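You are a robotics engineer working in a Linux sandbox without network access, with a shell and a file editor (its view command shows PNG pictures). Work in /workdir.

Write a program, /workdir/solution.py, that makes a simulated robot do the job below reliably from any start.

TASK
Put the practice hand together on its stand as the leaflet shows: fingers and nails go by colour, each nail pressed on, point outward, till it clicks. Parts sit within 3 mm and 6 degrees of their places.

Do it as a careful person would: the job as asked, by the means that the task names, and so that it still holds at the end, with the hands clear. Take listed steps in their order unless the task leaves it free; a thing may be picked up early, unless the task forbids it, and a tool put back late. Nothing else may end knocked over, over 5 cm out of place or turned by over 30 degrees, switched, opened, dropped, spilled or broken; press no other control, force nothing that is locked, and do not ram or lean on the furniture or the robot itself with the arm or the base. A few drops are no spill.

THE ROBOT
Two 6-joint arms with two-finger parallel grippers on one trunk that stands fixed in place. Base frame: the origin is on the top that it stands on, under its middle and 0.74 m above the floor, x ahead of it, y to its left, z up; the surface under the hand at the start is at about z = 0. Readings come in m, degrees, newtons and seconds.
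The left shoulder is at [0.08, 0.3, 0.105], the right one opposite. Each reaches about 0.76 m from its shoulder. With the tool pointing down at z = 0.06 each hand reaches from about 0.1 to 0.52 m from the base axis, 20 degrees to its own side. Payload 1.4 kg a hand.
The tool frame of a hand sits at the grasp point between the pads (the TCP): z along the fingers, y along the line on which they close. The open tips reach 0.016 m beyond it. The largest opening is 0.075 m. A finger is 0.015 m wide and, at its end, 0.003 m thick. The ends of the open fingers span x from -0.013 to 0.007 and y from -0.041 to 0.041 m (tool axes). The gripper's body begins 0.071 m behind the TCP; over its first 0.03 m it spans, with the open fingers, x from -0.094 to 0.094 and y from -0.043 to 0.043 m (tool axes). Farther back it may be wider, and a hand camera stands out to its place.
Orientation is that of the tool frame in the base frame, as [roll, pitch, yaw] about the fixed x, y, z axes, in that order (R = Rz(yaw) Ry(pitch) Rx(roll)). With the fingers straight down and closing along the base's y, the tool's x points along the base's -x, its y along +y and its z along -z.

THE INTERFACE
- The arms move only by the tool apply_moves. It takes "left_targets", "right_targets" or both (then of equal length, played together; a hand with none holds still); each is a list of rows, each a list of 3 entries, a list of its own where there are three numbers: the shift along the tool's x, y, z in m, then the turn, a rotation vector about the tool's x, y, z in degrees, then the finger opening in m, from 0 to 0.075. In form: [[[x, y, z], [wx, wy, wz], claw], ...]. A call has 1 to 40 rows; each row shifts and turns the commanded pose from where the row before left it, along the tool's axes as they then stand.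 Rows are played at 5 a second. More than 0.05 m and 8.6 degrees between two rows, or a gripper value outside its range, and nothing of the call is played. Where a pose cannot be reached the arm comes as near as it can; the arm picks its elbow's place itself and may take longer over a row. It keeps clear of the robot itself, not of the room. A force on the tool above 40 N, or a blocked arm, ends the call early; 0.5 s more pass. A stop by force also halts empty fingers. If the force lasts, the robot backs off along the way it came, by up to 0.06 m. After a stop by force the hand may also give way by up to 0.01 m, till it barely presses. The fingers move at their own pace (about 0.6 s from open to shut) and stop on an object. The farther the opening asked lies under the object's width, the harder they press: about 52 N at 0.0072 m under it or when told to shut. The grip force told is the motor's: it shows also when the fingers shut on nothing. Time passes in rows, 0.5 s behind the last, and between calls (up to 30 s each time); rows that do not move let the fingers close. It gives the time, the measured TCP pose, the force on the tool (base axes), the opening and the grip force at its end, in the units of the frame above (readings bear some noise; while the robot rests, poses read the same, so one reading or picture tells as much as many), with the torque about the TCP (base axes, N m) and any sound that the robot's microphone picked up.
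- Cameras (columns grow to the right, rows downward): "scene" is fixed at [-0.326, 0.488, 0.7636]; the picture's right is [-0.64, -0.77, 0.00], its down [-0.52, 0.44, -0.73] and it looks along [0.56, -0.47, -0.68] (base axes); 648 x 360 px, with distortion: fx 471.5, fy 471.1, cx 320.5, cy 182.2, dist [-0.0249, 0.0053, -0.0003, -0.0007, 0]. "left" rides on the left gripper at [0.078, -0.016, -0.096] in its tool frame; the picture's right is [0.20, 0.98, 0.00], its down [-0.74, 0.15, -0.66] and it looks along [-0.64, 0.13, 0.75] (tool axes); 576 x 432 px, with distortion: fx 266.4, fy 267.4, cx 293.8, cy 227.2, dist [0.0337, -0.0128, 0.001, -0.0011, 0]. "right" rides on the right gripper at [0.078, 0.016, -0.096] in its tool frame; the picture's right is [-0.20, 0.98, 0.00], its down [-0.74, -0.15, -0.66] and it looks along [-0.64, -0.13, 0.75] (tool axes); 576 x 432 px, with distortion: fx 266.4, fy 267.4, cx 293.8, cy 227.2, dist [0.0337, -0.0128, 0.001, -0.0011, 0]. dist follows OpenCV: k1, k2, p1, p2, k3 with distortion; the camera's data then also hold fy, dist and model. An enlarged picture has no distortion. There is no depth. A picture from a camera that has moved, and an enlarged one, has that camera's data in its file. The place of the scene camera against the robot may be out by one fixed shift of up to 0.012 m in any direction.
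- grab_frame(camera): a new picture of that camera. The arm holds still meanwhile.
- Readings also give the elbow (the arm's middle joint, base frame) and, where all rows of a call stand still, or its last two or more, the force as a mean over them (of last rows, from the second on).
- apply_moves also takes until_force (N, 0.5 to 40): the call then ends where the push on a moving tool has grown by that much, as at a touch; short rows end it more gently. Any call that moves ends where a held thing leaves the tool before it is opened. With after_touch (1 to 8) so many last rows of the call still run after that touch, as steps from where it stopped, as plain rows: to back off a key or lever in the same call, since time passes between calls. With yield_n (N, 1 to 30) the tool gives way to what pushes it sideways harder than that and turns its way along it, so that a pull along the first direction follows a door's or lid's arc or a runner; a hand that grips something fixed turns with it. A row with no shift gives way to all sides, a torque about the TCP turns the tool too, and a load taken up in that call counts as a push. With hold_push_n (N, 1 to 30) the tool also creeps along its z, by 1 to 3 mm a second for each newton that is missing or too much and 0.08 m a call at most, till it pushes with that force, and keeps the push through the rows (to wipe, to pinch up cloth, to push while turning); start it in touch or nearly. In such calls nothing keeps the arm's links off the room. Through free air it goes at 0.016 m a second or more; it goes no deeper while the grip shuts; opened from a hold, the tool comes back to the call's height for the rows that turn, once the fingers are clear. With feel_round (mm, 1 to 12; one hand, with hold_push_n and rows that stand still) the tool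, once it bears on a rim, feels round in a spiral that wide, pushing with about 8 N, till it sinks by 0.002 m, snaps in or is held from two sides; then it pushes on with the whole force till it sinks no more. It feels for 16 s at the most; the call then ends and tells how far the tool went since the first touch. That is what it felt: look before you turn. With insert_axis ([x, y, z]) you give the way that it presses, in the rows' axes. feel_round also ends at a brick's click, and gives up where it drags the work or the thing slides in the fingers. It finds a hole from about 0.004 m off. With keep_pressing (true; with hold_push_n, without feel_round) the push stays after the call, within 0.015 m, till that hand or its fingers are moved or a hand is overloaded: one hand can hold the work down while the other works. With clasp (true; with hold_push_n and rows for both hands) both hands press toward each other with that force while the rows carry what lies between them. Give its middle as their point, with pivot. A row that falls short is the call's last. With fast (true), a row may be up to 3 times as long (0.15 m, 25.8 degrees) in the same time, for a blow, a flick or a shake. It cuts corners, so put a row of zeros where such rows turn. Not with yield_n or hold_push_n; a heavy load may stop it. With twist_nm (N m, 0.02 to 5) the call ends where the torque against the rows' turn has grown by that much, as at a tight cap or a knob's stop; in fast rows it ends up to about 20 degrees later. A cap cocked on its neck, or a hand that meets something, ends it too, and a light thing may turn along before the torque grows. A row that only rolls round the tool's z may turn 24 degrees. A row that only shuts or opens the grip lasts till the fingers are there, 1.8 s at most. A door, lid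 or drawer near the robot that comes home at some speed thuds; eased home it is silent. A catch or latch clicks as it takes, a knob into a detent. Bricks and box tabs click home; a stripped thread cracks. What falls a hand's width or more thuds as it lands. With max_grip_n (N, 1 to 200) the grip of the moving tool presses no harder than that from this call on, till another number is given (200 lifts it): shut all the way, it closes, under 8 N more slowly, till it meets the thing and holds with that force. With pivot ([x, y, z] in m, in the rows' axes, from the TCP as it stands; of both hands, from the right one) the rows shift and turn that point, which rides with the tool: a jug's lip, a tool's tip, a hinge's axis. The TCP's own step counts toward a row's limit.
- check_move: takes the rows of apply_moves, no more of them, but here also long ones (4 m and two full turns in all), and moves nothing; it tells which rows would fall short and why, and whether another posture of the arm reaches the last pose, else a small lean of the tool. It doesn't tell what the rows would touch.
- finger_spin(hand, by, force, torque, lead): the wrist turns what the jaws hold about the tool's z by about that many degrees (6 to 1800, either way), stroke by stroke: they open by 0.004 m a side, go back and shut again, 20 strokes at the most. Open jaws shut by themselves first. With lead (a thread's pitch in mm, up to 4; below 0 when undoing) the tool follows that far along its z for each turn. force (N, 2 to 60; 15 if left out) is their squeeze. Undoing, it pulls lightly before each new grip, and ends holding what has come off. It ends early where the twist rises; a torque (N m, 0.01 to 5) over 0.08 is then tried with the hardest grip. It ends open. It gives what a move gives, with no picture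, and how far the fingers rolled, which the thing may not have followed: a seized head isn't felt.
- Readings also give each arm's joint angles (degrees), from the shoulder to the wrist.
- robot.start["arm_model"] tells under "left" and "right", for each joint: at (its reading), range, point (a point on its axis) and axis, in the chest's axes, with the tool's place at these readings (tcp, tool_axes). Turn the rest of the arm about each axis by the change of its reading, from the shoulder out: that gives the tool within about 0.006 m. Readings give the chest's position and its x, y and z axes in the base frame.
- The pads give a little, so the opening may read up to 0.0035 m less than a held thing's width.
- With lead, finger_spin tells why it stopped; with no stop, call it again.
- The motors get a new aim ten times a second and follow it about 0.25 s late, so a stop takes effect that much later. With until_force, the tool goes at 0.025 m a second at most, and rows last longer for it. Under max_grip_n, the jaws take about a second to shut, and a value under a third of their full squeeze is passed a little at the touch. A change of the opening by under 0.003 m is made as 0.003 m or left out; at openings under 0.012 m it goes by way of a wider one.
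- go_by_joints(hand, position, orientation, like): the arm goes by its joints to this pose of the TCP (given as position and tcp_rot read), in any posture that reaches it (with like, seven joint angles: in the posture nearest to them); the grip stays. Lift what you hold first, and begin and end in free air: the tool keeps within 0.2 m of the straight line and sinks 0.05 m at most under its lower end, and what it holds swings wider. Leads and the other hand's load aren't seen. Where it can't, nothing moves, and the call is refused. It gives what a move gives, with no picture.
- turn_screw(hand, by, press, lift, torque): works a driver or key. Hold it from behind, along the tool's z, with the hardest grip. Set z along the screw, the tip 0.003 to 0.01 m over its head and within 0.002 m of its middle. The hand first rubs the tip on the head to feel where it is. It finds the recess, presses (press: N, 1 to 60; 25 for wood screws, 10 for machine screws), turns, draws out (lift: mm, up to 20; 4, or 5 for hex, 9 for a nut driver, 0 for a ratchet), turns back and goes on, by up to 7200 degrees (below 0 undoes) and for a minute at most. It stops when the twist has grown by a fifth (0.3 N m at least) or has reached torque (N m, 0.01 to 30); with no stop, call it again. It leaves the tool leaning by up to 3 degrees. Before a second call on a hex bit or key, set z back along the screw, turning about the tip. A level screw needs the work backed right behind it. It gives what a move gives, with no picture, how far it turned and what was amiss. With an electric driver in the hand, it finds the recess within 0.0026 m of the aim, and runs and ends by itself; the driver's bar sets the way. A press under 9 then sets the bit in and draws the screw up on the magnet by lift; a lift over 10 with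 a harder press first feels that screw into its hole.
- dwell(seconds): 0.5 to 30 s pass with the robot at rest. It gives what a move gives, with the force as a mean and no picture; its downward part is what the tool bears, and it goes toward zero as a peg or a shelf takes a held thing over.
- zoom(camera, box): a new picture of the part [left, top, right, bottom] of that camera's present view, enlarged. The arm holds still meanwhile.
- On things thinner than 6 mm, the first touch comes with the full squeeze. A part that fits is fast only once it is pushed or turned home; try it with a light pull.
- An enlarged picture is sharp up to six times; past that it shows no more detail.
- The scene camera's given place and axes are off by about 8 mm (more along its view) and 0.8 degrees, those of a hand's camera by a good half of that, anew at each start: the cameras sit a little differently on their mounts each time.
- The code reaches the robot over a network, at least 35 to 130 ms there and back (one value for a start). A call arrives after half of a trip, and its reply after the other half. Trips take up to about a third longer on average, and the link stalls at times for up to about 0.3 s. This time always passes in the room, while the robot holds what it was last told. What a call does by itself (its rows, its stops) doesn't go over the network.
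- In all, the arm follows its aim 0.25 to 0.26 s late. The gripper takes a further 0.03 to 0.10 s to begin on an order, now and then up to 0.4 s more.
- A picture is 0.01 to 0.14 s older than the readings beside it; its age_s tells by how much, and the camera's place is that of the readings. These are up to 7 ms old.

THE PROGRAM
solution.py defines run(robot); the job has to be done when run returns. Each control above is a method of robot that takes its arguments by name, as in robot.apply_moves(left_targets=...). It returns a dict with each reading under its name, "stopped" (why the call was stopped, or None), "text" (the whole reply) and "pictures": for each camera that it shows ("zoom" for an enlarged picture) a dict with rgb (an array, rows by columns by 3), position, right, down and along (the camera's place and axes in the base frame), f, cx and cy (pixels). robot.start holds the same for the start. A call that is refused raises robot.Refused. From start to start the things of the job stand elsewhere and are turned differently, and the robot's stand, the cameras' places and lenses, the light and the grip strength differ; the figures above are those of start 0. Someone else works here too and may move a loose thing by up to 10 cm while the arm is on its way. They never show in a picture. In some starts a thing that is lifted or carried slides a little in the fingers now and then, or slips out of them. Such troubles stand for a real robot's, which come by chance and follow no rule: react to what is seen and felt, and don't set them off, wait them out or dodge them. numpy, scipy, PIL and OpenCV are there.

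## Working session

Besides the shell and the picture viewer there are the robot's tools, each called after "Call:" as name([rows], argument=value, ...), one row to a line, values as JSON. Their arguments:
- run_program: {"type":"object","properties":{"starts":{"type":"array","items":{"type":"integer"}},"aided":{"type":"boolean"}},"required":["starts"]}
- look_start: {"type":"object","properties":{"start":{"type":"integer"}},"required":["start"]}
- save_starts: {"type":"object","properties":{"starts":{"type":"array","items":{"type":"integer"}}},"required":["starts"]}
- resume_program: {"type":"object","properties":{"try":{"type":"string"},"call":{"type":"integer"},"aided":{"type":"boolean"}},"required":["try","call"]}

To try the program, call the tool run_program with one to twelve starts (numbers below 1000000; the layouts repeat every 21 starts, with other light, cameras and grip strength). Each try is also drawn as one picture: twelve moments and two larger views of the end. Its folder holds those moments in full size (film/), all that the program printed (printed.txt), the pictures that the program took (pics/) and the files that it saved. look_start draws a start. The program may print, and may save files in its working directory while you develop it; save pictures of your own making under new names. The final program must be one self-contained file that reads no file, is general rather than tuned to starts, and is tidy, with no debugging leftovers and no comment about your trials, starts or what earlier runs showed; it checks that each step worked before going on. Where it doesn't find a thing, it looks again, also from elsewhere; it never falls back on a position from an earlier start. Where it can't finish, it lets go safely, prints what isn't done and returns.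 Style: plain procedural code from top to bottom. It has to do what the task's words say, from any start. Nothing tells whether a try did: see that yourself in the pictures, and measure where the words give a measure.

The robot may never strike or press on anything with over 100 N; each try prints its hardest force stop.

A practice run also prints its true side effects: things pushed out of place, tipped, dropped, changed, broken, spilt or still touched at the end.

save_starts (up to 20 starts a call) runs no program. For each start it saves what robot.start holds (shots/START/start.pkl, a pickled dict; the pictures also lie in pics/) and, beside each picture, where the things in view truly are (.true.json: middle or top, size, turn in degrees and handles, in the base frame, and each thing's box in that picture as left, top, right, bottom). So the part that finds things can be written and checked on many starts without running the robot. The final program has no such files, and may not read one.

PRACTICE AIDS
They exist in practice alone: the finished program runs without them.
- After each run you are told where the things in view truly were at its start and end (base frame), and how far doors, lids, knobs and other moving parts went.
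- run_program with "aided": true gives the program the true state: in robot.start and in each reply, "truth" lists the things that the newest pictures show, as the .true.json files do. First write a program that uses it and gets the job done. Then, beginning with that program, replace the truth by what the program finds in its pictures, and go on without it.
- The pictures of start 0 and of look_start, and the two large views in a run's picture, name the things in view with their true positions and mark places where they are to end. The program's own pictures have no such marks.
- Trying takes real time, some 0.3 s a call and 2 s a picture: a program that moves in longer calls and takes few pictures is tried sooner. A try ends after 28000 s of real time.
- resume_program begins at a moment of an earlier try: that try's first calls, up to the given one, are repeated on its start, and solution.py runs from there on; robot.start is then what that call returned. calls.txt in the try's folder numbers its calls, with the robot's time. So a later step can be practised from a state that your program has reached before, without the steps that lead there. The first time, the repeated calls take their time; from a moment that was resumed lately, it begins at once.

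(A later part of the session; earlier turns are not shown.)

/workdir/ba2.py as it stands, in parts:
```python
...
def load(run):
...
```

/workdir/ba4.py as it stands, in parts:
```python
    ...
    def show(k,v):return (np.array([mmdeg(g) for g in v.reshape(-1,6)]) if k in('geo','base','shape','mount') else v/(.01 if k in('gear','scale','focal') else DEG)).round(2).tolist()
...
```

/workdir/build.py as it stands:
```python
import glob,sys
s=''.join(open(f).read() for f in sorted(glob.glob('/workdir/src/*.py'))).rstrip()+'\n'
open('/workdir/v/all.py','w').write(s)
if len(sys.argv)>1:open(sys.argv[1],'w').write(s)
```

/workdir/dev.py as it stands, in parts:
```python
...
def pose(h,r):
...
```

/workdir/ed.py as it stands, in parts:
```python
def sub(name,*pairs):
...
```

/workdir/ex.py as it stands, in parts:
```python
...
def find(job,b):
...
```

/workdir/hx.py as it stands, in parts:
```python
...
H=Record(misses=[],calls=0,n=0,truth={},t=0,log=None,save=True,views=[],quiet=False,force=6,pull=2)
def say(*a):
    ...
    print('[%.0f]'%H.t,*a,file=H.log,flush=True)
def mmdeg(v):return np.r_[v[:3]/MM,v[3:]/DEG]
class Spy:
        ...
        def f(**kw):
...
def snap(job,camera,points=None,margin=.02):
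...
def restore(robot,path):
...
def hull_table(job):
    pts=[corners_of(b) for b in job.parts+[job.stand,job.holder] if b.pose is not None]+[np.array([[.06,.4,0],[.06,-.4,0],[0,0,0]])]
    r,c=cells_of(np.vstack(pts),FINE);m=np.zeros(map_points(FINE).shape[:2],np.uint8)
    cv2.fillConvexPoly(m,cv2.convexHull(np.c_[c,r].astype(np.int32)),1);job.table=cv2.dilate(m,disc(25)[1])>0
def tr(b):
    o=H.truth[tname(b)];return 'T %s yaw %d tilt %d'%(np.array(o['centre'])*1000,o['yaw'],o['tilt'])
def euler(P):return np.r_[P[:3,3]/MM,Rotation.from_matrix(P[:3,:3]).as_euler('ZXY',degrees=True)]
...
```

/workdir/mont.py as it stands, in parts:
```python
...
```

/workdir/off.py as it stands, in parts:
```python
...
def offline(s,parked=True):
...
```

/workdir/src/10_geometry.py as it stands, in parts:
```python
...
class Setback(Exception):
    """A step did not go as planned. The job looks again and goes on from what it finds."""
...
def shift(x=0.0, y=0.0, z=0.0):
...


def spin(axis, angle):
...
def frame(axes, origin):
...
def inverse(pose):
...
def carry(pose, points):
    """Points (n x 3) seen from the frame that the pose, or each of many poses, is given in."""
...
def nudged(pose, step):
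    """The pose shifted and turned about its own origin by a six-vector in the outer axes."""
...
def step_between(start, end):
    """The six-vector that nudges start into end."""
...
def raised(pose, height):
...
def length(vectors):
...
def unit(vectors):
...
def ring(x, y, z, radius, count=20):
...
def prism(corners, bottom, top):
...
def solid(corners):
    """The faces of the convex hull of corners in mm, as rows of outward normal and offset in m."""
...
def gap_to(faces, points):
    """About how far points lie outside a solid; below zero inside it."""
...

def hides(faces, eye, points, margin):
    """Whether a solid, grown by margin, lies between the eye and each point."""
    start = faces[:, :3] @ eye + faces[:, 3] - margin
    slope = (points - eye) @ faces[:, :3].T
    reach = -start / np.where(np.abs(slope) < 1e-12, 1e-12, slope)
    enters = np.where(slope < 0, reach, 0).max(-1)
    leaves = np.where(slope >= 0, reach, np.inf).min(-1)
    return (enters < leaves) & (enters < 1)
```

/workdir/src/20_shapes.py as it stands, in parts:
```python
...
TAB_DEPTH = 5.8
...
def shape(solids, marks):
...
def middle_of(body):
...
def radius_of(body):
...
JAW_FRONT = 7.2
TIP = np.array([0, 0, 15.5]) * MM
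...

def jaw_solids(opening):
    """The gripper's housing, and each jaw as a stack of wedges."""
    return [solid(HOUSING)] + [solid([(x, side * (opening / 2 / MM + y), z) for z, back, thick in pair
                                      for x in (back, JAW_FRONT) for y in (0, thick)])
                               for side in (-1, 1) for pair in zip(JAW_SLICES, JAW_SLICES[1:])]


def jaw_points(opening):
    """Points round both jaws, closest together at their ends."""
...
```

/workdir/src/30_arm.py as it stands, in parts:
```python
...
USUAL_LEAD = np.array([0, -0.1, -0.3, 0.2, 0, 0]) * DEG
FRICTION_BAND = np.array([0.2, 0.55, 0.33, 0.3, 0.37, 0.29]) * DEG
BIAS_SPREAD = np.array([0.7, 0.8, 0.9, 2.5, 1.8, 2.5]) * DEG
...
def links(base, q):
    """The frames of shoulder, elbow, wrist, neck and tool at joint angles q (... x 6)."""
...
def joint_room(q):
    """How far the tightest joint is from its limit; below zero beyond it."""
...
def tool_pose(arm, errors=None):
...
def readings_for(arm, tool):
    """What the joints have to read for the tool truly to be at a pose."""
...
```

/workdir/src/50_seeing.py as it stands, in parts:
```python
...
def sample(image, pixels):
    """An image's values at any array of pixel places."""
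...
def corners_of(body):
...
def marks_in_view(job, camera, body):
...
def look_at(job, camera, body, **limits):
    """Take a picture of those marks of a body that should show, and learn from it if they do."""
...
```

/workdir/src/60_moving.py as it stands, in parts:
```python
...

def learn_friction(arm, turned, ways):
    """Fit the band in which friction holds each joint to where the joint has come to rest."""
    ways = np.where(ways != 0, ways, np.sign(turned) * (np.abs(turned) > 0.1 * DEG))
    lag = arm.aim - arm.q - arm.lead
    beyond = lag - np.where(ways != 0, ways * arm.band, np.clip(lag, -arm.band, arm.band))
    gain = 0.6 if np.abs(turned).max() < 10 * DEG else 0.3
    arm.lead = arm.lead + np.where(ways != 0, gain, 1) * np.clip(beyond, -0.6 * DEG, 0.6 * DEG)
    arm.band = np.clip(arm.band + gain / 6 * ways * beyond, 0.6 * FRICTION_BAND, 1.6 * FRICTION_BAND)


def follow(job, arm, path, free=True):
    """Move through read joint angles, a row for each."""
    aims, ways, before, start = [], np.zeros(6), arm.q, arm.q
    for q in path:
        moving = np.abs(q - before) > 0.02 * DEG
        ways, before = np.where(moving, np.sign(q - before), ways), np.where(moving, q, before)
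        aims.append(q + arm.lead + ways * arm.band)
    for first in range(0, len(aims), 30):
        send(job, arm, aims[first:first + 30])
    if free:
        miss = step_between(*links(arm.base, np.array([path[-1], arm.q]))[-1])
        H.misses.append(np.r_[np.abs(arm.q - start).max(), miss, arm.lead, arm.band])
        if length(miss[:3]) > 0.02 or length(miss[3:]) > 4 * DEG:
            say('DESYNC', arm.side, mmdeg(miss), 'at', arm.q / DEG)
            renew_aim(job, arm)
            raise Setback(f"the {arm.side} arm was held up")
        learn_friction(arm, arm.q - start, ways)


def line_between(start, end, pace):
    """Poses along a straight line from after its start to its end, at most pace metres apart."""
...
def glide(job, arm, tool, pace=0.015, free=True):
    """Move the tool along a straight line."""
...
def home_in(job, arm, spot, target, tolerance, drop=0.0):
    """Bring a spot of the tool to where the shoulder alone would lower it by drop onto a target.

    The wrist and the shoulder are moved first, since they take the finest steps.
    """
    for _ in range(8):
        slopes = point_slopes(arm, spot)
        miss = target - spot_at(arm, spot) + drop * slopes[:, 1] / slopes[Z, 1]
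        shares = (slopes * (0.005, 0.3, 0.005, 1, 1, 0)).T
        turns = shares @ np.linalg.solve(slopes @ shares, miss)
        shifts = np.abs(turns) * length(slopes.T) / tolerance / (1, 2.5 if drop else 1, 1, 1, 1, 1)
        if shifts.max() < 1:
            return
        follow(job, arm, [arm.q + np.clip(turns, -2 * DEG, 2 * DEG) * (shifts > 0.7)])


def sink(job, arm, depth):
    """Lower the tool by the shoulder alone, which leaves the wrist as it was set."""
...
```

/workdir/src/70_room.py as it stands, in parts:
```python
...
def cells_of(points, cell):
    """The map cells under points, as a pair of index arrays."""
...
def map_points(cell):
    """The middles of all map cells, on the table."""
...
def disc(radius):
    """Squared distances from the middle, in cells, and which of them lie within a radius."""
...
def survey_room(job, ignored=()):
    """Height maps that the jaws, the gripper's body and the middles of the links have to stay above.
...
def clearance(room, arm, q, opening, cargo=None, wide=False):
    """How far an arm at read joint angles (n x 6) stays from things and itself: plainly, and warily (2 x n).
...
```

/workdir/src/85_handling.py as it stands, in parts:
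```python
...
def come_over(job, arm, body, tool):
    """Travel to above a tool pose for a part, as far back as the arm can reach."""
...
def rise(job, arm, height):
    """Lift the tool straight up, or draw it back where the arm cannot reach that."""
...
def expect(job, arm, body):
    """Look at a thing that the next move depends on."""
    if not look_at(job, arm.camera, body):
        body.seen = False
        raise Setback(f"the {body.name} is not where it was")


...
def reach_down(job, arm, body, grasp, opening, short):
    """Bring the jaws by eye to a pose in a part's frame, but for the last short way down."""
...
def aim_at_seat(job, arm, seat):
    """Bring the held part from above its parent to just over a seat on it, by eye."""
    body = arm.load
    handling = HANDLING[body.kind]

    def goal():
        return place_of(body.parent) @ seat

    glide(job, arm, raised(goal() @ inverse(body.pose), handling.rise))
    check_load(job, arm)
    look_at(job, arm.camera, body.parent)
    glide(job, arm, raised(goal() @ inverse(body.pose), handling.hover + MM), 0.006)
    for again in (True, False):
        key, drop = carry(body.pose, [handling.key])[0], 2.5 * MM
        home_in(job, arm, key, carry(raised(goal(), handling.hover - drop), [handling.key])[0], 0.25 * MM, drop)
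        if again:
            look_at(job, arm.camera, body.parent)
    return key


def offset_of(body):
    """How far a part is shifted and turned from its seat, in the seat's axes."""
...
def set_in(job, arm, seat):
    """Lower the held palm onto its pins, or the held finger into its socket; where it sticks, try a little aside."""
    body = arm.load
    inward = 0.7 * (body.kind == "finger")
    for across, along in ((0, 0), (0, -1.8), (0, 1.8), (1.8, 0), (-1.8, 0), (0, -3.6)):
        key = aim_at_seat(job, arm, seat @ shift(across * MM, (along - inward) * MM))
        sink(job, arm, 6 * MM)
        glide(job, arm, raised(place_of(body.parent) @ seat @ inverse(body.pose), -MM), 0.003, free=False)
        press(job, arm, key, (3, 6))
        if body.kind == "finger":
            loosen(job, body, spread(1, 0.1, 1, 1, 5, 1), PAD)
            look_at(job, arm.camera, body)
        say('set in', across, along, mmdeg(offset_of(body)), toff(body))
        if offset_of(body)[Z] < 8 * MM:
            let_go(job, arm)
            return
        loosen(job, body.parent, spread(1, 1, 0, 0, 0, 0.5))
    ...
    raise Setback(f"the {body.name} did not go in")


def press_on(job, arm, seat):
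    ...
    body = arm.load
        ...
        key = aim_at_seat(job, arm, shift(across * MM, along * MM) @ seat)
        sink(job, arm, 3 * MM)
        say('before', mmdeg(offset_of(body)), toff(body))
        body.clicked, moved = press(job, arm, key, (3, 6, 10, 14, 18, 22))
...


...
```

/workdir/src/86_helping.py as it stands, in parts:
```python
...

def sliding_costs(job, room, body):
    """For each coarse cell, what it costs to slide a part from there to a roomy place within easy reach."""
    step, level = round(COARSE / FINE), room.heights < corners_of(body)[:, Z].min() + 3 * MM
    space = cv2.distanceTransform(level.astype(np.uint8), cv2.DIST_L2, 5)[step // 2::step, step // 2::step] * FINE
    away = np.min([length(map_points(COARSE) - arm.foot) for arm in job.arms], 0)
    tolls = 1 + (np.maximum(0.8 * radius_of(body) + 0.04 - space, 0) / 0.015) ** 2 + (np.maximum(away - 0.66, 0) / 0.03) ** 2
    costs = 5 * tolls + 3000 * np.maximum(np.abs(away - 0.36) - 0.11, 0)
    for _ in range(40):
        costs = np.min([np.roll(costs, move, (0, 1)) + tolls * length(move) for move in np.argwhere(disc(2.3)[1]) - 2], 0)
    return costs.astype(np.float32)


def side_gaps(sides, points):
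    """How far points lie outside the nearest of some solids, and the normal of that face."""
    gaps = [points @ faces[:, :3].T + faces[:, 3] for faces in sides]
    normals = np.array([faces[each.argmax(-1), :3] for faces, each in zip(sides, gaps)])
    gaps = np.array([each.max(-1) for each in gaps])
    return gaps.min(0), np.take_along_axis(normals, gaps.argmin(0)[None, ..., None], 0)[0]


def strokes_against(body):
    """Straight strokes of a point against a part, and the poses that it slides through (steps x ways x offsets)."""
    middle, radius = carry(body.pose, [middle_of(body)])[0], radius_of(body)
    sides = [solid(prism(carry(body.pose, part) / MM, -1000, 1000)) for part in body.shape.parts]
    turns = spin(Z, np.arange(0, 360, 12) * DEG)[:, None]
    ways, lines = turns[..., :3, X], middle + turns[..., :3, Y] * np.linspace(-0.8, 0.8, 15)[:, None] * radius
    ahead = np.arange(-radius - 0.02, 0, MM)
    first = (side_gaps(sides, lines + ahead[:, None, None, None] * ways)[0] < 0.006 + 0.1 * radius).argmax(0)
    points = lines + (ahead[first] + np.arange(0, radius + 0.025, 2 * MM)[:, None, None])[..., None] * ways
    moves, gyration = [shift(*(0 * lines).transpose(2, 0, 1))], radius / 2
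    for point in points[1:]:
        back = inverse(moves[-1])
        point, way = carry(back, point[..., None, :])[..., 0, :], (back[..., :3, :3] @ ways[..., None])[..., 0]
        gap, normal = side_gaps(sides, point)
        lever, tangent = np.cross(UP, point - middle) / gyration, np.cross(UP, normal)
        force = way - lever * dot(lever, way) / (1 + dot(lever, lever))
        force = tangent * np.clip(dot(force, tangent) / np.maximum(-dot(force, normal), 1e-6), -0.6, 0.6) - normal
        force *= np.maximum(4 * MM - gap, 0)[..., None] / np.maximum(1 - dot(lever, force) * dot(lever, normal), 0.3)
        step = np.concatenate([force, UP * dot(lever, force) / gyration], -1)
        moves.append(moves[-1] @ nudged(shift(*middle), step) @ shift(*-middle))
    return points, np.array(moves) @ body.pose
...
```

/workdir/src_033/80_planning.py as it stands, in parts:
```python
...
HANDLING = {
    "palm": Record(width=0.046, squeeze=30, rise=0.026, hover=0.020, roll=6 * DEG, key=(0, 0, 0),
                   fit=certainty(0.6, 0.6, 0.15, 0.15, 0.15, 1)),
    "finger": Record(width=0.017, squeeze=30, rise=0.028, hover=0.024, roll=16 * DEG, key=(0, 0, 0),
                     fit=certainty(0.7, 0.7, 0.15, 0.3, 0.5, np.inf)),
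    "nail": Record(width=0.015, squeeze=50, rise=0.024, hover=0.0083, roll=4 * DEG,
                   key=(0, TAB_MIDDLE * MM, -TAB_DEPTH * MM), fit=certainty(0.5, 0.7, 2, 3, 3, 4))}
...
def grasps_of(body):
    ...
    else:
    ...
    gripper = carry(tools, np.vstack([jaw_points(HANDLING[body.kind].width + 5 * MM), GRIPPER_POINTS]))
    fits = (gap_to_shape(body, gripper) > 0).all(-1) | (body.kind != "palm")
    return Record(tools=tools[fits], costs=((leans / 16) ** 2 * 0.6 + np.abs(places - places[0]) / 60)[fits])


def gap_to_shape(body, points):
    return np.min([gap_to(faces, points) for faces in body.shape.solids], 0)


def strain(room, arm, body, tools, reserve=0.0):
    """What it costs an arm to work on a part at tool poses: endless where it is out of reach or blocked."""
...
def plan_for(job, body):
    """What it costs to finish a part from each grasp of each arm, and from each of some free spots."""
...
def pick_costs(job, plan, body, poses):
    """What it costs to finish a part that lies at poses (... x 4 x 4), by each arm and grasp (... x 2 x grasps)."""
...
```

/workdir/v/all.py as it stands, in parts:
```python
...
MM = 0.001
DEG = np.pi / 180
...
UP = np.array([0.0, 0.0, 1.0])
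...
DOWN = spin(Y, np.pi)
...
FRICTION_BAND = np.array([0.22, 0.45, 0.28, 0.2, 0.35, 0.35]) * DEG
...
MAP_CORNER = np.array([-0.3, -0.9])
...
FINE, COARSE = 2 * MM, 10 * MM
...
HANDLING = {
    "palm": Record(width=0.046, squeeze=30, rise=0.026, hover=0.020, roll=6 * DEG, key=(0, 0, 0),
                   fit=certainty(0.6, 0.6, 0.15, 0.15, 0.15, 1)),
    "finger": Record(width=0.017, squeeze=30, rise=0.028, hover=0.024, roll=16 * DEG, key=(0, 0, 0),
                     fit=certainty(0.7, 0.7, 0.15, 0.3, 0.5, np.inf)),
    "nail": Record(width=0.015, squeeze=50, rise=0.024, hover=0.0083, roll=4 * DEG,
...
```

```bash
cd /workdir && python3 - <<'E'
from hx import *
np.set_printoptions(precision=2)
R=[]
for run in ('035_start1','035_start19'):
  for s,q,w,o in pickle.load(open(f'/workdir/runs/{run}/L.pkl','rb')):
        lag=np.array([q-o[0],q-o[1]])/DEG
        R.append(np.r_[q[2]/DEG,w,(lag[1]-lag[0])/2,lag.mean(0),length(links(np.eye(4),q)[2][:2,3])])
R=np.array(R);R=R[np.argsort(R[:,0])]
for g in np.array_split(R,4):
    B=np.linalg.lstsq(g[:,1:7],g[:,7:13],rcond=None)[0]
    print('elbow %.0f..%.0f wrist r %.2f'%(g[0,0],g[-1,0],g[:,-1].mean()));print(B.T[1:4,1:4],'res',(g[:,7:13]-g[:,1:7]@B).std(0))
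E
```

```text
elbow 43..79 wrist r 0.42
[[ 0.71  0.01  0.04]
 [-0.14  0.15 -0.05]
 [ 0.09  0.06  0.27]] res [0.06 0.15 0.22 0.17 0.1  0.09]
elbow 80..99 wrist r 0.35
[[ 0.64  0.    0.03]
 [-0.06  0.31 -0.05]
 [ 0.04  0.02  0.27]] res [0.07 0.13 0.16 0.15 0.09 0.08]
elbow 100..114 wrist r 0.29
[[ 0.48  0.01 -0.01]
 [-0.01  0.39 -0.03]
 [-0.01 -0.03  0.33]] res [0.07 0.15 0.11 0.09 0.09 0.12]
elbow 114..133 wrist r 0.22
[[ 0.37  0.05  0.03]
 [-0.02  0.39 -0.04]
 [ 0.03 -0.    0.37]] res [0.1  0.08 0.08 0.11 0.12 0.09]
```

```bash
cd /workdir && cat > solution.py <<'E'
import sys; sys.path.insert(0,'/workdir')
from ex import *
def run(robot):
    job=restore(robot,'036_start1/'+sorted(glob.glob('/workdir/runs/036_start1/ck*'),key=lambda f:int(f.split('ck')[-1][:-4]))[0].split('/')[-1])
    print(robot.start['text'])
    snap(job,job.scene,[(.70,0,.03)],.16)
    snap(job,job.arms[1].camera);snap(job,job.arms[0].camera)
E
```

```text
(no output)
```

Call:
resume_program(try="036_start1", call=58, aided=true)

```text
start 1: the program ran to its end; ended at 107 s after 3 calls; force stops 0; side effects: ph palm is still touched; picture: runs/037_start1/film.png
truly, at the start (base frame, m): hand stand middle [0.508, -0.066, 0.015], turned 9.0 degrees; practice palm middle [0.712, 0.081, 0.011], turned -6.0 degrees; red ball thumb middle [0.04, 0.122, 0.008], turned -101.0 degrees; yellow ball finger middle [0.3, 0.124, 0.008], turned 8.0 degrees; green ball finger middle [0.092, -0.014, 0.008], turned -22.0 degrees; blue ball finger middle [0.352, 0.148, 0.008], turned 15.0 degrees; purple ball finger middle [0.226, 0.085, 0.008], turned 3.0 degrees; red almond nail middle [0.336, 0.011, 0.006], turned -155.0 degrees; yellow almond nail middle [0.176, 0.032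, 0.006], turned 51.0 degrees; green almond nail middle [0.377, 0.07, 0.006], turned 52.0 degrees; blue almond nail middle [0.277, -0.236, 0.006], turned 4.0 degrees; purple almond nail middle [0.203, -0.147, 0.006], turned 79.0 degrees; leaflet middle [0.58, -0.344, 0.133], turned 175.0 degrees; tip holder middle [0.245, -0.047, 0.01], turned 0.0 degrees
truly, at the end (base frame, m): hand stand middle [0.508, -0.066, 0.015], turned 9.0 degrees; practice palm middle [0.712, 0.081, 0.01], turned -7.0 degrees; red ball thumb middle [0.04, 0.122, 0.008], turned -101.0 degrees; yellow ball finger middle [0.286, 0.18, 0.008], turned 7.0 degrees; green ball finger middle [0.092, -0.014, 0.008], turned -22.0 degrees; blue ball finger middle [0.352, 0.148, 0.008], turned 15.0 degrees; purple ball finger middle [0.226, 0.085, 0.008], turned 3.0 degrees; red almond nail middle [0.336, 0.011, 0.006], turned -155.0 degrees; yellow almond nail middle [0.176, 0.032, 0.006], turned 51.0 degrees; green almond nail middle [0.377, 0.07, 0.006], turned 52.0 degrees; blue almond nail middle [0.277, -0.236, 0.006], turned 4.0 degrees; purple almond nail middle [0.203, -0.147, 0.006], turned 79.0 degrees; leaflet middle [0.58, -0.344, 0.133], turned 175.0 degrees
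t: 106.6
left_position: [0.3027, 0.4122, 0.4465]
left_tcp_rot: [-179.8, 62.6, -155.1]
left_wrist_force: [0.3, 0.9, -0.1]
left_wrist_torque: [-0.01, 0.01, 0.01]
left_opening: 0.075
left_finger_force: 0.1
left_joint angles: [-25.0, -10.3, 0.0, 47.6, 80.0, 89.7, 0.0]
left_elbow: [0.0362, 0.289, 0.3649]
right_position: [0.7343, 0.0023, 0.0303]
right_tcp_rot: [116.3, -2.2, 112.3]
right_wrist_force: [1.5, -0.8, 3.3]
right_wrist_torque: [-0.01, 0.05, -0.02]
right_opening: 0.0
right_finger_force: 44.5
right_joint angles: [20.1, 74.6, 0.0, 38.2, 3.5, 87.0, 90.9]
right_elbow: [0.3181, -0.2058, 0.1751]
right joints allow a turn about the tool's z of: [20.0, -30.0]
chest position: [-0.0, 0.0001, 0.1049]
chest axes: [[1.0, 0.0, 0.0001], [0.0, 1.0, 0.0], [-0.0001, 0.0, 1.0]]
```

```bash
cd /workdir && python3 mont.py v/a.png 2 760 runs/037_start1/f*.jpg runs/036_start1/f021.jpg; grep -a "fit 2[0-3]" runs/036_start1/log.txt
```

```text
[98] fit 20 right palm m1.00 n16 s0.4 [-1.   1.2 -0.3 -0.   0.   0. ]
[99] fit 21 right palm m1.00 n16 s0.6 [-0.1  0.1 -0.6 -0.   0.1  0. ]
[130] fit 22 left palm m0.95 n106 s1.3 [ 1.   1.1  2.2 -0.1 -0.5  0.3]
[138] fit 23 left palm m0.82 n92 s3.0 [-4.1 -2.5  2.1 -0.1  0.1 -0.3]
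```

View /workdir/v/a.png

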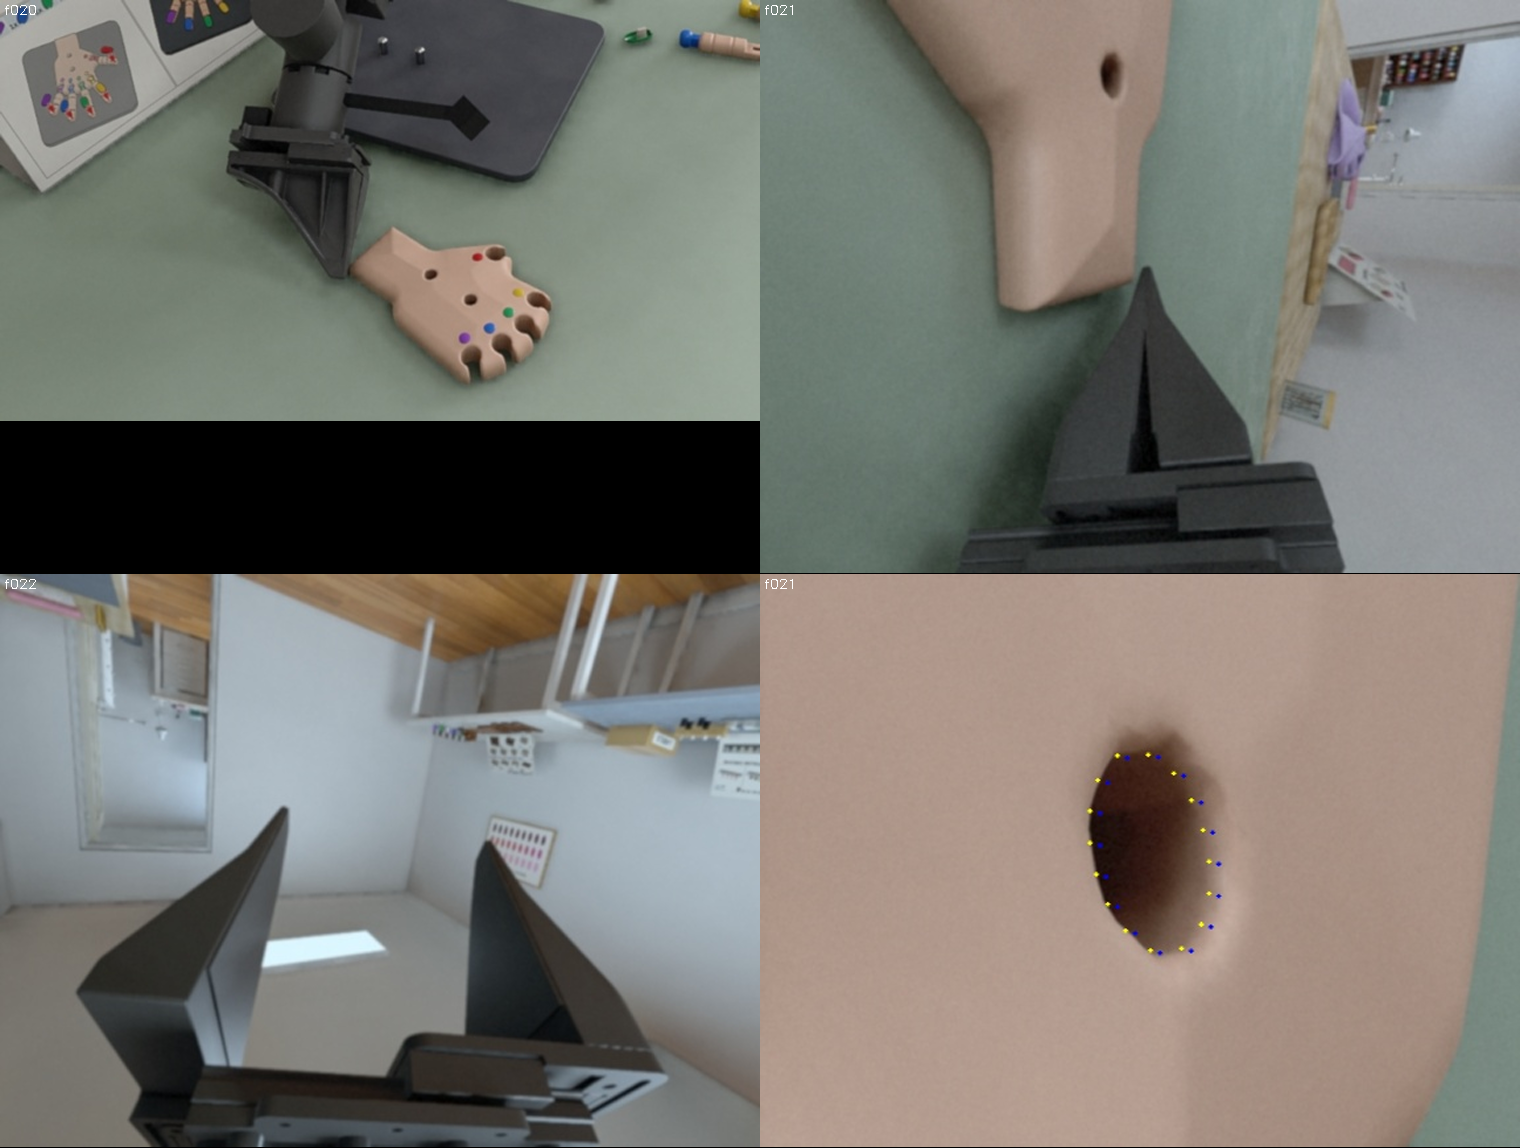

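```bash
cd /workdir && cat > t6.py <<'E'
from ed import sub
p='src/86_helping.py';s=open(p).read();s=s[:s.index('def sliding_costs')]
s+='''def sliding_costs(job, room, body):
    """For each coarse cell, what it costs to slide a part from there to a roomy place within easy reach."""
    step, level = round(COARSE / FINE), (room.heights < corners_of(body)[:, Z].min() + 3 * MM) & job.table
    space = cv2.distanceTransform(level.astype(np.uint8), cv2.DIST_L2, 5)[step // 2::step, step // 2::step] * FINE
    away = np.min([length(map_points(COARSE) - arm.foot) for arm in job.arms], 0)
    tolls = 1 + (np.maximum(0.7 * radius_of(body) + 0.035 - space, 0) / 0.015) ** 2
    costs = 5 * tolls + 3000 * np.maximum(np.abs(away - 0.37) - 0.13, 0)
    for _ in range(40):
        costs = np.min([np.roll(costs, move, (0, 1)) + tolls * length(move) for move in np.argwhere(disc(2.3)[1]) - 2], 0)
    return (costs + (np.maximum(away - 0.6, 0) / 0.012) ** 2).astype(np.float32)


def sides_of(body):
    """The solids of a part as seen from above, as upright prisms in the base frame."""
    return [solid(prism(carry(body.pose, part) / MM, -1000, 1000)) for part in body.shape.parts]


def strokes_for(job, room, arm, body, count):
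    """Tool poses in which an arm's shut jaws stand just clear of a part, and ways to push it from there."""
    middle, radius, sides = carry(body.pose, [middle_of(body)])[0], radius_of(body), sides_of(body)
    rays = ring(0, 0, 0, 1, 120)
    places = middle + np.arange(radius + 0.03, 0, -MM)[:, None, None] * rays
    places = places[(gap_to_solids(sides, places) < 3 * MM + 0.16 * radius).argmax(0), np.arange(len(rays))]
    places[:, Z] = corners_of(body)[:, Z].min() + 2 * MM + 0.04 * radius
    ray = job.random.integers(len(rays), size=count)
    turns, tilts, leans, slants = job.random.uniform(-1, 1, (4, count)) * np.array([[180], [35], [61], [60]]) * DEG
    tools = shift(*places[ray].T) @ spin(Z, turns) @ spin(X, leans) @ DOWN @ spin(Y, tilts) @ shift(*-TIP)
    q = readings_for(arm, np.array([tools, raised(tools, 0.03)]))
    kept = np.flatnonzero(joint_room(q).min(0) > DEG)[:8000]
    kept = kept[clearance(room, arm, q[0, kept], 0.0)[0] > 1.5 * MM]
    kept = kept[blade_gaps(body, sides, carry(tools[kept], BLADE)).min(-1) > 0.1 * radius][:1500]
    return tools[kept], carry(spin(Z, slants[kept]), -rays[ray[kept], None])[:, 0]


def blade_gaps(body, sides, points):
    return np.where(points[..., Z] < corners_of(body)[:, Z].max() + MM, gap_to_solids(sides, points), 1)


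def slide(body, blades, friction=0.25):
    """The poses that a part slides through as each of many blades (steps x blades x points x 3) pushes it."""
    middle, gyration, sides = carry(body.pose, [middle_of(body)])[0], 0.55 * radius_of(body), sides_of(body)
    faces = np.array([np.resize(each, (max(map(len, sides)), 4)) for each in sides])
    every = np.arange(blades.shape[1])
    moves = [np.tile(np.eye(4), (len(every), 1, 1))]
    for before, blade in zip(blades, blades[1:]):
        back = inverse(moves[-1])
        nearest = blade_gaps(body, sides, carry(back, blade)).argmin(-1)
        point, way = carry(back, np.stack([blade[every, nearest], before[every, nearest]], 1)).transpose(1, 0, 2)
        gaps = np.einsum("sfk,nk->nsf", faces[..., :3], point) + faces[..., 3]
        side = gaps.max(-1).argmin(-1)
        normal, depth = faces[side, gaps[every, side].argmax(-1), :3], np.maximum(-gaps[every, side].max(-1), 0)
        lever, tangent = np.cross(UP, point - middle) / gyration, np.cross(UP, normal)
        force = point - way - lever * dot(lever, point - way) / (1 + dot(lever, lever))
        force = tangent * np.clip(dot(force, tangent) / np.maximum(-dot(force, normal), 1e-9), -friction, friction) - normal
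        force *= depth[:, None] / (1 - dot(lever, force) * dot(lever, normal))
        step = np.hstack([force, UP * dot(lever, force) / gyration])
        moves.append(moves[-1] @ nudged(shift(*middle), step) @ shift(*-middle))
    return np.array(moves) @ body.pose


def best_stroke(job, room, arm, body, costs):
    """The stroke by which an arm lowers a part's sliding cost most, even if it is a little off either way."""
    starts, ways = strokes_for(job, room, arm, body, 60000)
    if not len(starts):
        return Record(gain=0)
    tools = shift(*np.linspace(0, radius_of(body) + 0.025, 33)[:, None] * ways.T[:, None]) @ starts
    aside = shift(*np.cross(UP, ways).T * 0.05 * radius_of(body))
    poses = np.array([slide(body, carry(off @ tools, BLADE))[::4] for off in (aside, inverse(aside))])
    tools, q = tools[::4], readings_for(arm, tools[::4])
    usable = joint_room(q) > 0
    usable[usable] = clearance(room, arm, q[usable], 0.0)[0] > 0
    cells = (carry(poses, [middle_of(body)])[..., 0, 1::-1] - MAP_CORNER[::-1]) / COARSE - 0.5
    bumps = (room.jaws[cells_of(carry(poses, body.shape.points), FINE)] > corners_of(body)[:, Z].min() + 3 * MM).sum(-1)
    totals = (sample(costs, cells) + 2 * np.maximum.accumulate(bumps, 1)).mean(0)
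    gains = (totals[0] - totals) * np.cumprod(usable, 0) * (2 - starts[:, Z, Z])
    last, best = np.unravel_index(gains.argmax(), gains.shape)
    return Record(gain=gains[last, best], arm=arm, tools=tools[:last + 1, best], pose=poses[0, last, best])


def nudge(job, plan, body):
    """Push a part that no grasp reaches toward a better place, with the shut jaws."""
    costs, back = sliding_costs(job, plan.room, body), inverse(body.pose)
    best = max((best_stroke(job, plan.room, arm, body, costs) for arm in job.arms), key=lambda stroke: stroke.gain)
    if best.gain <= 0:
        raise Setback(f"the {body.name} is out of reach")
    say('nudge', best.arm.side, 'worth %.1f' % best.gain, euler(best.tools[0]), 'to', euler(best.tools[-1])[:3], 'predict', euler(best.pose)[[0, 1, 3]], 'from', euler(body.pose)[[0, 1, 3]])
    arm, arm.grip = best.arm, 0.0
    come_over(job, arm, body, best.tools[0])
    expect(job, arm, body)
    tools = body.pose @ back @ best.tools
    glide(job, arm, raised(tools[0], HANDLING[body.kind].rise))
    glide(job, arm, tools[0], 0.006, free=False)
    body.pose, body.seen = body.pose @ back @ best.pose, False
    ahead = unit((tools[-1] - tools[0])[:3, 3])
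    push(job, arm, line_between(tools[0], tools[-1], 0.005), TIP, ahead * (body.kind == "palm"))
    say('nudged', tr(body), mmdeg(step_between(tools[-1], tool_pose(arm))))
    glide(job, arm, shift(*-4 * MM * ahead) @ tool_pose(arm), free=False)
    rise(job, arm, 0.03)
'''
open(p,'w').write(s)
sub('10','def hides(','def gap_to_solids(solids, points):\n    return np.min([gap_to(faces, points) for faces in solids], 0)\n\n\ndef hides(')
sub('80','''def gap_to_shape(body, points):
    return np.min([gap_to(faces, points) for faces in body.shape.solids], 0)


''','','gap_to_shape(body, gripper)','gap_to_solids(body.shape.solids, gripper)')
sub('hx.py','def mmdeg(','def gap_to_shape(b,p):return gap_to_solids(b.shape.solids,p)\ndef mmdeg(',
'job.table=cv2.dilate(m,disc(25)[1])>0','job.table=cv2.dilate(m,disc(25)[1])>0\n    if job.palm.pose[0,3]>.65:P=map_points(FINE);job.table=(P[...,1]<.36)&(P[...,1]>-.42)&(P[...,0]>0)')
sub('20','''def jaw_solids(opening):''','''def jaw_solids(opening):''')
open('src/20_shapes.py','a').write('''

BLADE = np.array([(x, side * np.interp(z, (-34, -13, 14.3), (15.4, 7.2, 2.3)), z) for z in (14.3, 8, 2, -4, -11, -18, -26)
                  for x in (np.interp(z, (-34, 14.3), (-48, -5)), JAW_FRONT) for side in (-1, 1)]) * MM
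''')
sub('85','''    """Look at a thing that the next move depends on."""
    if not look_at(job, arm.camera, body):''','''    """Look at a thing that the next move depends on, if it should show."""
    if len(marks_in_view(job, arm.camera, body).points) >= 12 and not look_at(job, arm.camera, body):''')
# load-dependent friction of the shoulder
sub('30','FRICTION_BAND = np.array([0.2, 0.55, 0.33, 0.3, 0.37, 0.29]) * DEG','FRICTION_BAND = np.array([0.2, 0.55, 0.35, 0.3, 0.37, 0.29]) * DEG')
sub('60','''def learn_friction(arm, turned, ways):''','''def band_of(arm, q):
    """How far friction holds each joint from its aim. The shoulder's grows as the arm stretches out."""
    reach = length((links(arm.base, q)[2][..., :3, 3] - arm.foot)[..., :2])
    return arm.band * np.maximum(reach[..., None] / 0.32, 0.5) ** np.array([0, 1, 0, 0, 0, 0])


def learn_friction(arm, turned, ways):''',
'''    lag = arm.aim - arm.q - arm.lead
    beyond = lag - np.where(ways != 0, ways * arm.band, np.clip(lag, -arm.band, arm.band))''','''    lag, band = arm.aim - arm.q - arm.lead, band_of(arm, arm.q)
    beyond = lag - np.where(ways != 0, ways * band, np.clip(lag, -band, band))''',
'''    arm.lead = arm.lead + np.where(ways != 0, gain, 1) * np.clip(beyond, -0.6 * DEG, 0.6 * DEG)
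    arm.band = np.clip(arm.band + gain / 6 * ways * beyond, 0.6 * FRICTION_BAND, 1.6 * FRICTION_BAND)''',
'''    arm.lead = np.clip(arm.lead + np.where(ways != 0, gain, 1) * np.clip(beyond, -0.6 * DEG, 0.6 * DEG), -2 * DEG, 2 * DEG)
    arm.band = np.clip(arm.band + 0.15 * ways * beyond * (gain > 0.5), 0.7 * FRICTION_BAND, 1.5 * FRICTION_BAND)''',
'ways * arm.band)','ways * band_of(arm, q))',
'(1, 2.5 if drop else 1, 1, 1, 1, 1)','(1, 6 if drop else 1, 1, 1, 1, 1)',
"H.misses.append(np.r_[np.abs(arm.q - start).max(), miss, arm.lead, arm.band])","H.misses.append(np.r_[np.abs(arm.q - start).max(), miss, arm.lead, arm.band, start, path[-1], arm.aim, arm.q, H.t])")
sub('80','hover=0.020','hover=0.0235','hover=0.024','hover=0.025','hover=0.0083','hover=0.0093','rise=0.026','rise=0.03','rise=0.028','rise=0.03')
sub('85','''        key, drop = carry(body.pose, [handling.key])[0], 2.5 * MM''','''        key, drop = carry(body.pose, [handling.key])[0], 3.5 * MM''',
'''        sink(job, arm, 6 * MM)
''','''        sink(job, arm, 8 * MM)
''','''        sink(job, arm, 3 * MM)
        say('before\'''','''        sink(job, arm, offset_of(body)[Z] - TAB_DEPTH * MM + MM)
        say('before\'''')
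E
python3 t6.py && cat > t7.py <<'E'
from off import *
import hx
H.log=sys.stdout if len(sys.argv)<3 else open('/dev/null','w')
hx.come_over=hx.glide=hx.rise=hx.expect=lambda *a,**k:None
R=np.random.default_rng(1)
def push(job,arm,tools,spot,force):
    b=Record(shape=job.palm.shape,pose=TRUE[0]);n=len(tools)-R.integers(0,3)
    T=line_between(tools[0],tools[max(n-1,1)],.002)
    job.palm.pose=TRUE[0]=slide(b,carry(shift(*R.normal(0,.003,2))@T,BLADE)[:,None],R.uniform(.1,.35))[-1,0]
hx.push=push
for L in map(int,sys.argv[1:]):
    job=offline(L);hull_table(job);b=job.palm;TRUE=[b.pose];out=[]
    for k in range(14):
        t=time.time();plan=plan_for(job,b);c=pick_costs(job,plan,b,b.pose);out.append('%d,%d'%tuple(b.pose[:2,3]*1000))
        if np.isfinite(c).any():out.append('pickable %.1f'%c.min());break
        try:nudge(job,plan,b)
        except Setback as s:out.append(str(s));break
        cpu=time.time()-t
    print(L,*out,'cpu',round(cpu,1),flush=True)
E
timeout 550 python3 t7.py 1 2 4 6 7 14 15 16 | cut -c1-190
```

```text
Traceback (most recent call last):
  File "/workdir/t7.py", line 16, in <module>
    try:nudge(job,plan,b)
        ~~~~~^^^^^^^^^^^^
  File "/workdir/v/all.py", line 1765, in nudge
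    turn_over(job, plan, body)
    ~~~~~~~~~^^^^^^^^^^^^^^^^^
  File "/workdir/t7.py", line 9, in push
    job.palm.pose=TRUE[0]=slide(b,carry(shift(*R.normal(0,.003,2))@T,BLADE)[:,None],R.uniform(.1,.35))[-1,0]
                          ~~~~~^^^^^^^^^^^^^^^^^^^^^^^^^^^^^^^^^^^^^^^^^^^^^^^^^^^^^^^^^^^^^^^^^^^^^^^
  File "/workdir/v/all.py", line 1717, in slide
    def new_job(robot):
                      ^
  File "/workdir/v/all.py", line 1706, in blade_gaps
    slots=claim_slots(job, np.r_[BIAS_SPREAD, SLACK_SPREAD, FOOTING_SPREAD]), load=None, width=0.0, misses=0,
                        ^^^^^^^^^^^^^^^^
  File "/workdir/v/all.py", line 769, in corners_of
    fit = fit_outline(job, view, arm.jaws, expected, prior, trials[np.minimum(steps, 0.15).sum(1).argmax()])
             ^^^^^^^^^^^^^^
  File "/workdir/v/all.py", line 465, in place_of
    job.covariance[:, body.slots] = ties.T
       ^^^^^^^^^
AttributeError: 'types.SimpleNamespace' object has no attribute 'hand'
```

```bash
cd /workdir && python3 build.py && sed -i 's/b=Record(shape=job.palm.shape,pose=TRUE\[0\])/b=Record(shape=job.palm.shape,pose=TRUE[0],hand=None)/' t7.py && export OMP_NUM_THREADS=1 && (timeout 550 python3 t7.py 1 2 4 6 > v/o1.txt 2>&1 & timeout 550 python3 t7.py 7 14 15 16 > v/o2.txt 2>&1; wait); cat v/o1.txt v/o2.txt | cut -c1-190
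```

```text
1 719,83 718,167 690,87 701,121 680,94 710,173 731,227 724,211 697,122 720,157 709,124 688,87 691,158 700,233 cpu 2.1
2 746,-125 746,-125 746,-125 the palm is out of reach cpu 1.1
4 749,94 746,88 740,70 739,83 737,72 736,86 727,72 728,90 719,75 731,129 737,168 732,184 729,163 687,117 cpu 1.8
6 738,5 739,52 747,82 748,85 747,82 749,86 765,127 765,127 the palm is out of reach cpu 1.6
7 714,-34 708,55 704,120 703,153 701,226 669,140 663,180 656,156 648,217 599,269 pickable 2.8 cpu 3.4
14 747,82 734,14 743,-27 749,-94 749,-94 748,-112 the palm is out of reach cpu 1.1
15 747,47 749,77 752,86 752,86 753,87 753,87 753,87 755,89 756,90 756,90 756,90 756,90 758,92 758,92 cpu 1.4
16 754,-79 756,-83 the palm is out of reach cpu 1.2
```

```bash
cd /workdir && ls runs/036_start6/ck* runs/036_start15/ck* runs/036_start1/ck*; cat > e2.py <<'E'
from ex import *
import hx
def rake_tool(job,room,arm,body,opening,lo=35,hi=55):
    count=40000;sides=sides_of(body);R=job.random
    spots=carry(body.pose,np.c_[R.uniform(-.05,.05,count),R.uniform(-.07,.05,count),np.full(count,.02)])
    spots=spots[gap_to_solids(sides,spots)<-8*MM];count=len(spots)
    turns,tilts,leans=R.uniform((-180,-15,lo),(180,15,hi),(count,3)).T*DEG;sg=R.choice([-1,1],count)
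    tips=np.c_[np.full(count,.001),sg*opening/2,np.full(count,.0143)]
    tools=shift(*spots.T)@spin(Z,turns)@spin(X,sg*leans)@DOWN@spin(Y,tilts)@shift(*-tips.T)
    q=readings_for(arm,np.array([tools,raised(tools,.03)]));k=np.flatnonzero(joint_room(q).min(0)>2*DEG)
    J=jaw_points(opening);P=carry(tools[k],J);low=J[:,1]*sg[k,None]<0
    gaps=np.where(low&(P[...,2]<.026),gap_to_solids(sides,P),1).min(1);zs=P[...,2].min(1)
    ok=(gaps>4*MM)&(zs>3*MM)&(clearance(room,arm,q[0,k],opening)[0]>2*MM);k=k[ok]
    say('rake options',arm.side,len(k))
    if not len(k):return None
    depth=-gap_to_solids(sides,spots[k]);b=k[np.argmax(depth/.01-np.abs(tilts[k])*3+joint_room(q[0,k]).clip(0,.2)*3)]
    return tools[b],tips[b]
def rake(job,body,opening,down,way,lead=2,**kw):
    room=survey_room(job,[body]);o=[(a,rake_tool(job,room,a,body,opening,**kw)) for a in job.arms];o=[x for x in o if x[1] is not None]
    if not o:return
    arm,(tool,tip)=o[0];hold=inverse(body.pose)@tool;say('rake',arm.side,euler(tool),carry(hold,[tip])*1000,tr(body))
    reach_down(job,arm,body,hold,opening,5*MM);tool=body.pose@hold
    sink(job,arm,5*MM);push(job,arm,[tool_pose(arm)]*2,tip,-down*UP);say('touch',mmdeg(step_between(tool,tool_pose(arm))),tr(body));snap(job,job.scene,[tool[:3,3]],.08)
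    way=np.array(way)
    for k in range(3):
        s,e=shift(*way*k/3)@tool,shift(*way*(k+1)/3)@tool
        push(job,arm,line_between(s,e,.004),tip,lead*unit(way)-down*UP);say('dragging',mmdeg(step_between(e,tool_pose(arm))),tr(body))
    push(job,arm,[tool_pose(arm)]*2,tip,0*UP);rise(job,arm,.03);find(job,body)
E
cat > solution.py <<'E'
import sys; sys.path.insert(0,'/workdir')
from e2 import *
def run(robot):
    job=restore(robot,'036_start6/ck42.pkl');hull_table(job);b=job.palm;find(job,b)
    for op,down,lo,hi in ((.024,6,35,55),(.02,10,35,50)):
        try:rake(job,b,op,down,(-.025,.045,0),lo=lo,hi=hi)
        except Setback as s:say('SETBACK',s)
E
python3 - <<'E'
from e2 import *
H.log=sys.stdout
import glob
job=restore(None,'036_start6/'+sorted(glob.glob('runs/036_start6/ck*'),key=lambda f:int(f.split('ck')[-1][:-4]))[0].split('/')[-1]);room=survey_room(job,[job.palm])
for op in (.02,.024,.03):
  for a in job.arms:
    r=rake_tool(job,room,a,job.palm,op)
    if r:print(euler(r[0]),carry(inverse(job.palm.pose)@r[0],[r[1]])*1000)
E
```

```text
runs/036_start1/ck284.pkl
runs/036_start1/ck44.pkl
runs/036_start15/ck200.pkl
runs/036_start15/ck44.pkl
runs/036_start6/ck207.pkl
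runs/036_start6/ck44.pkl
[0] rake options left 0
[0] rake options right 1
[ 683.6   -7.7   24.4  132.2  -42.2 -179.1] [[-30.8  28.5  20. ]]
[0] rake options left 0
[0] rake options right 0
[0] rake options left 0
[0] rake options right 0
```

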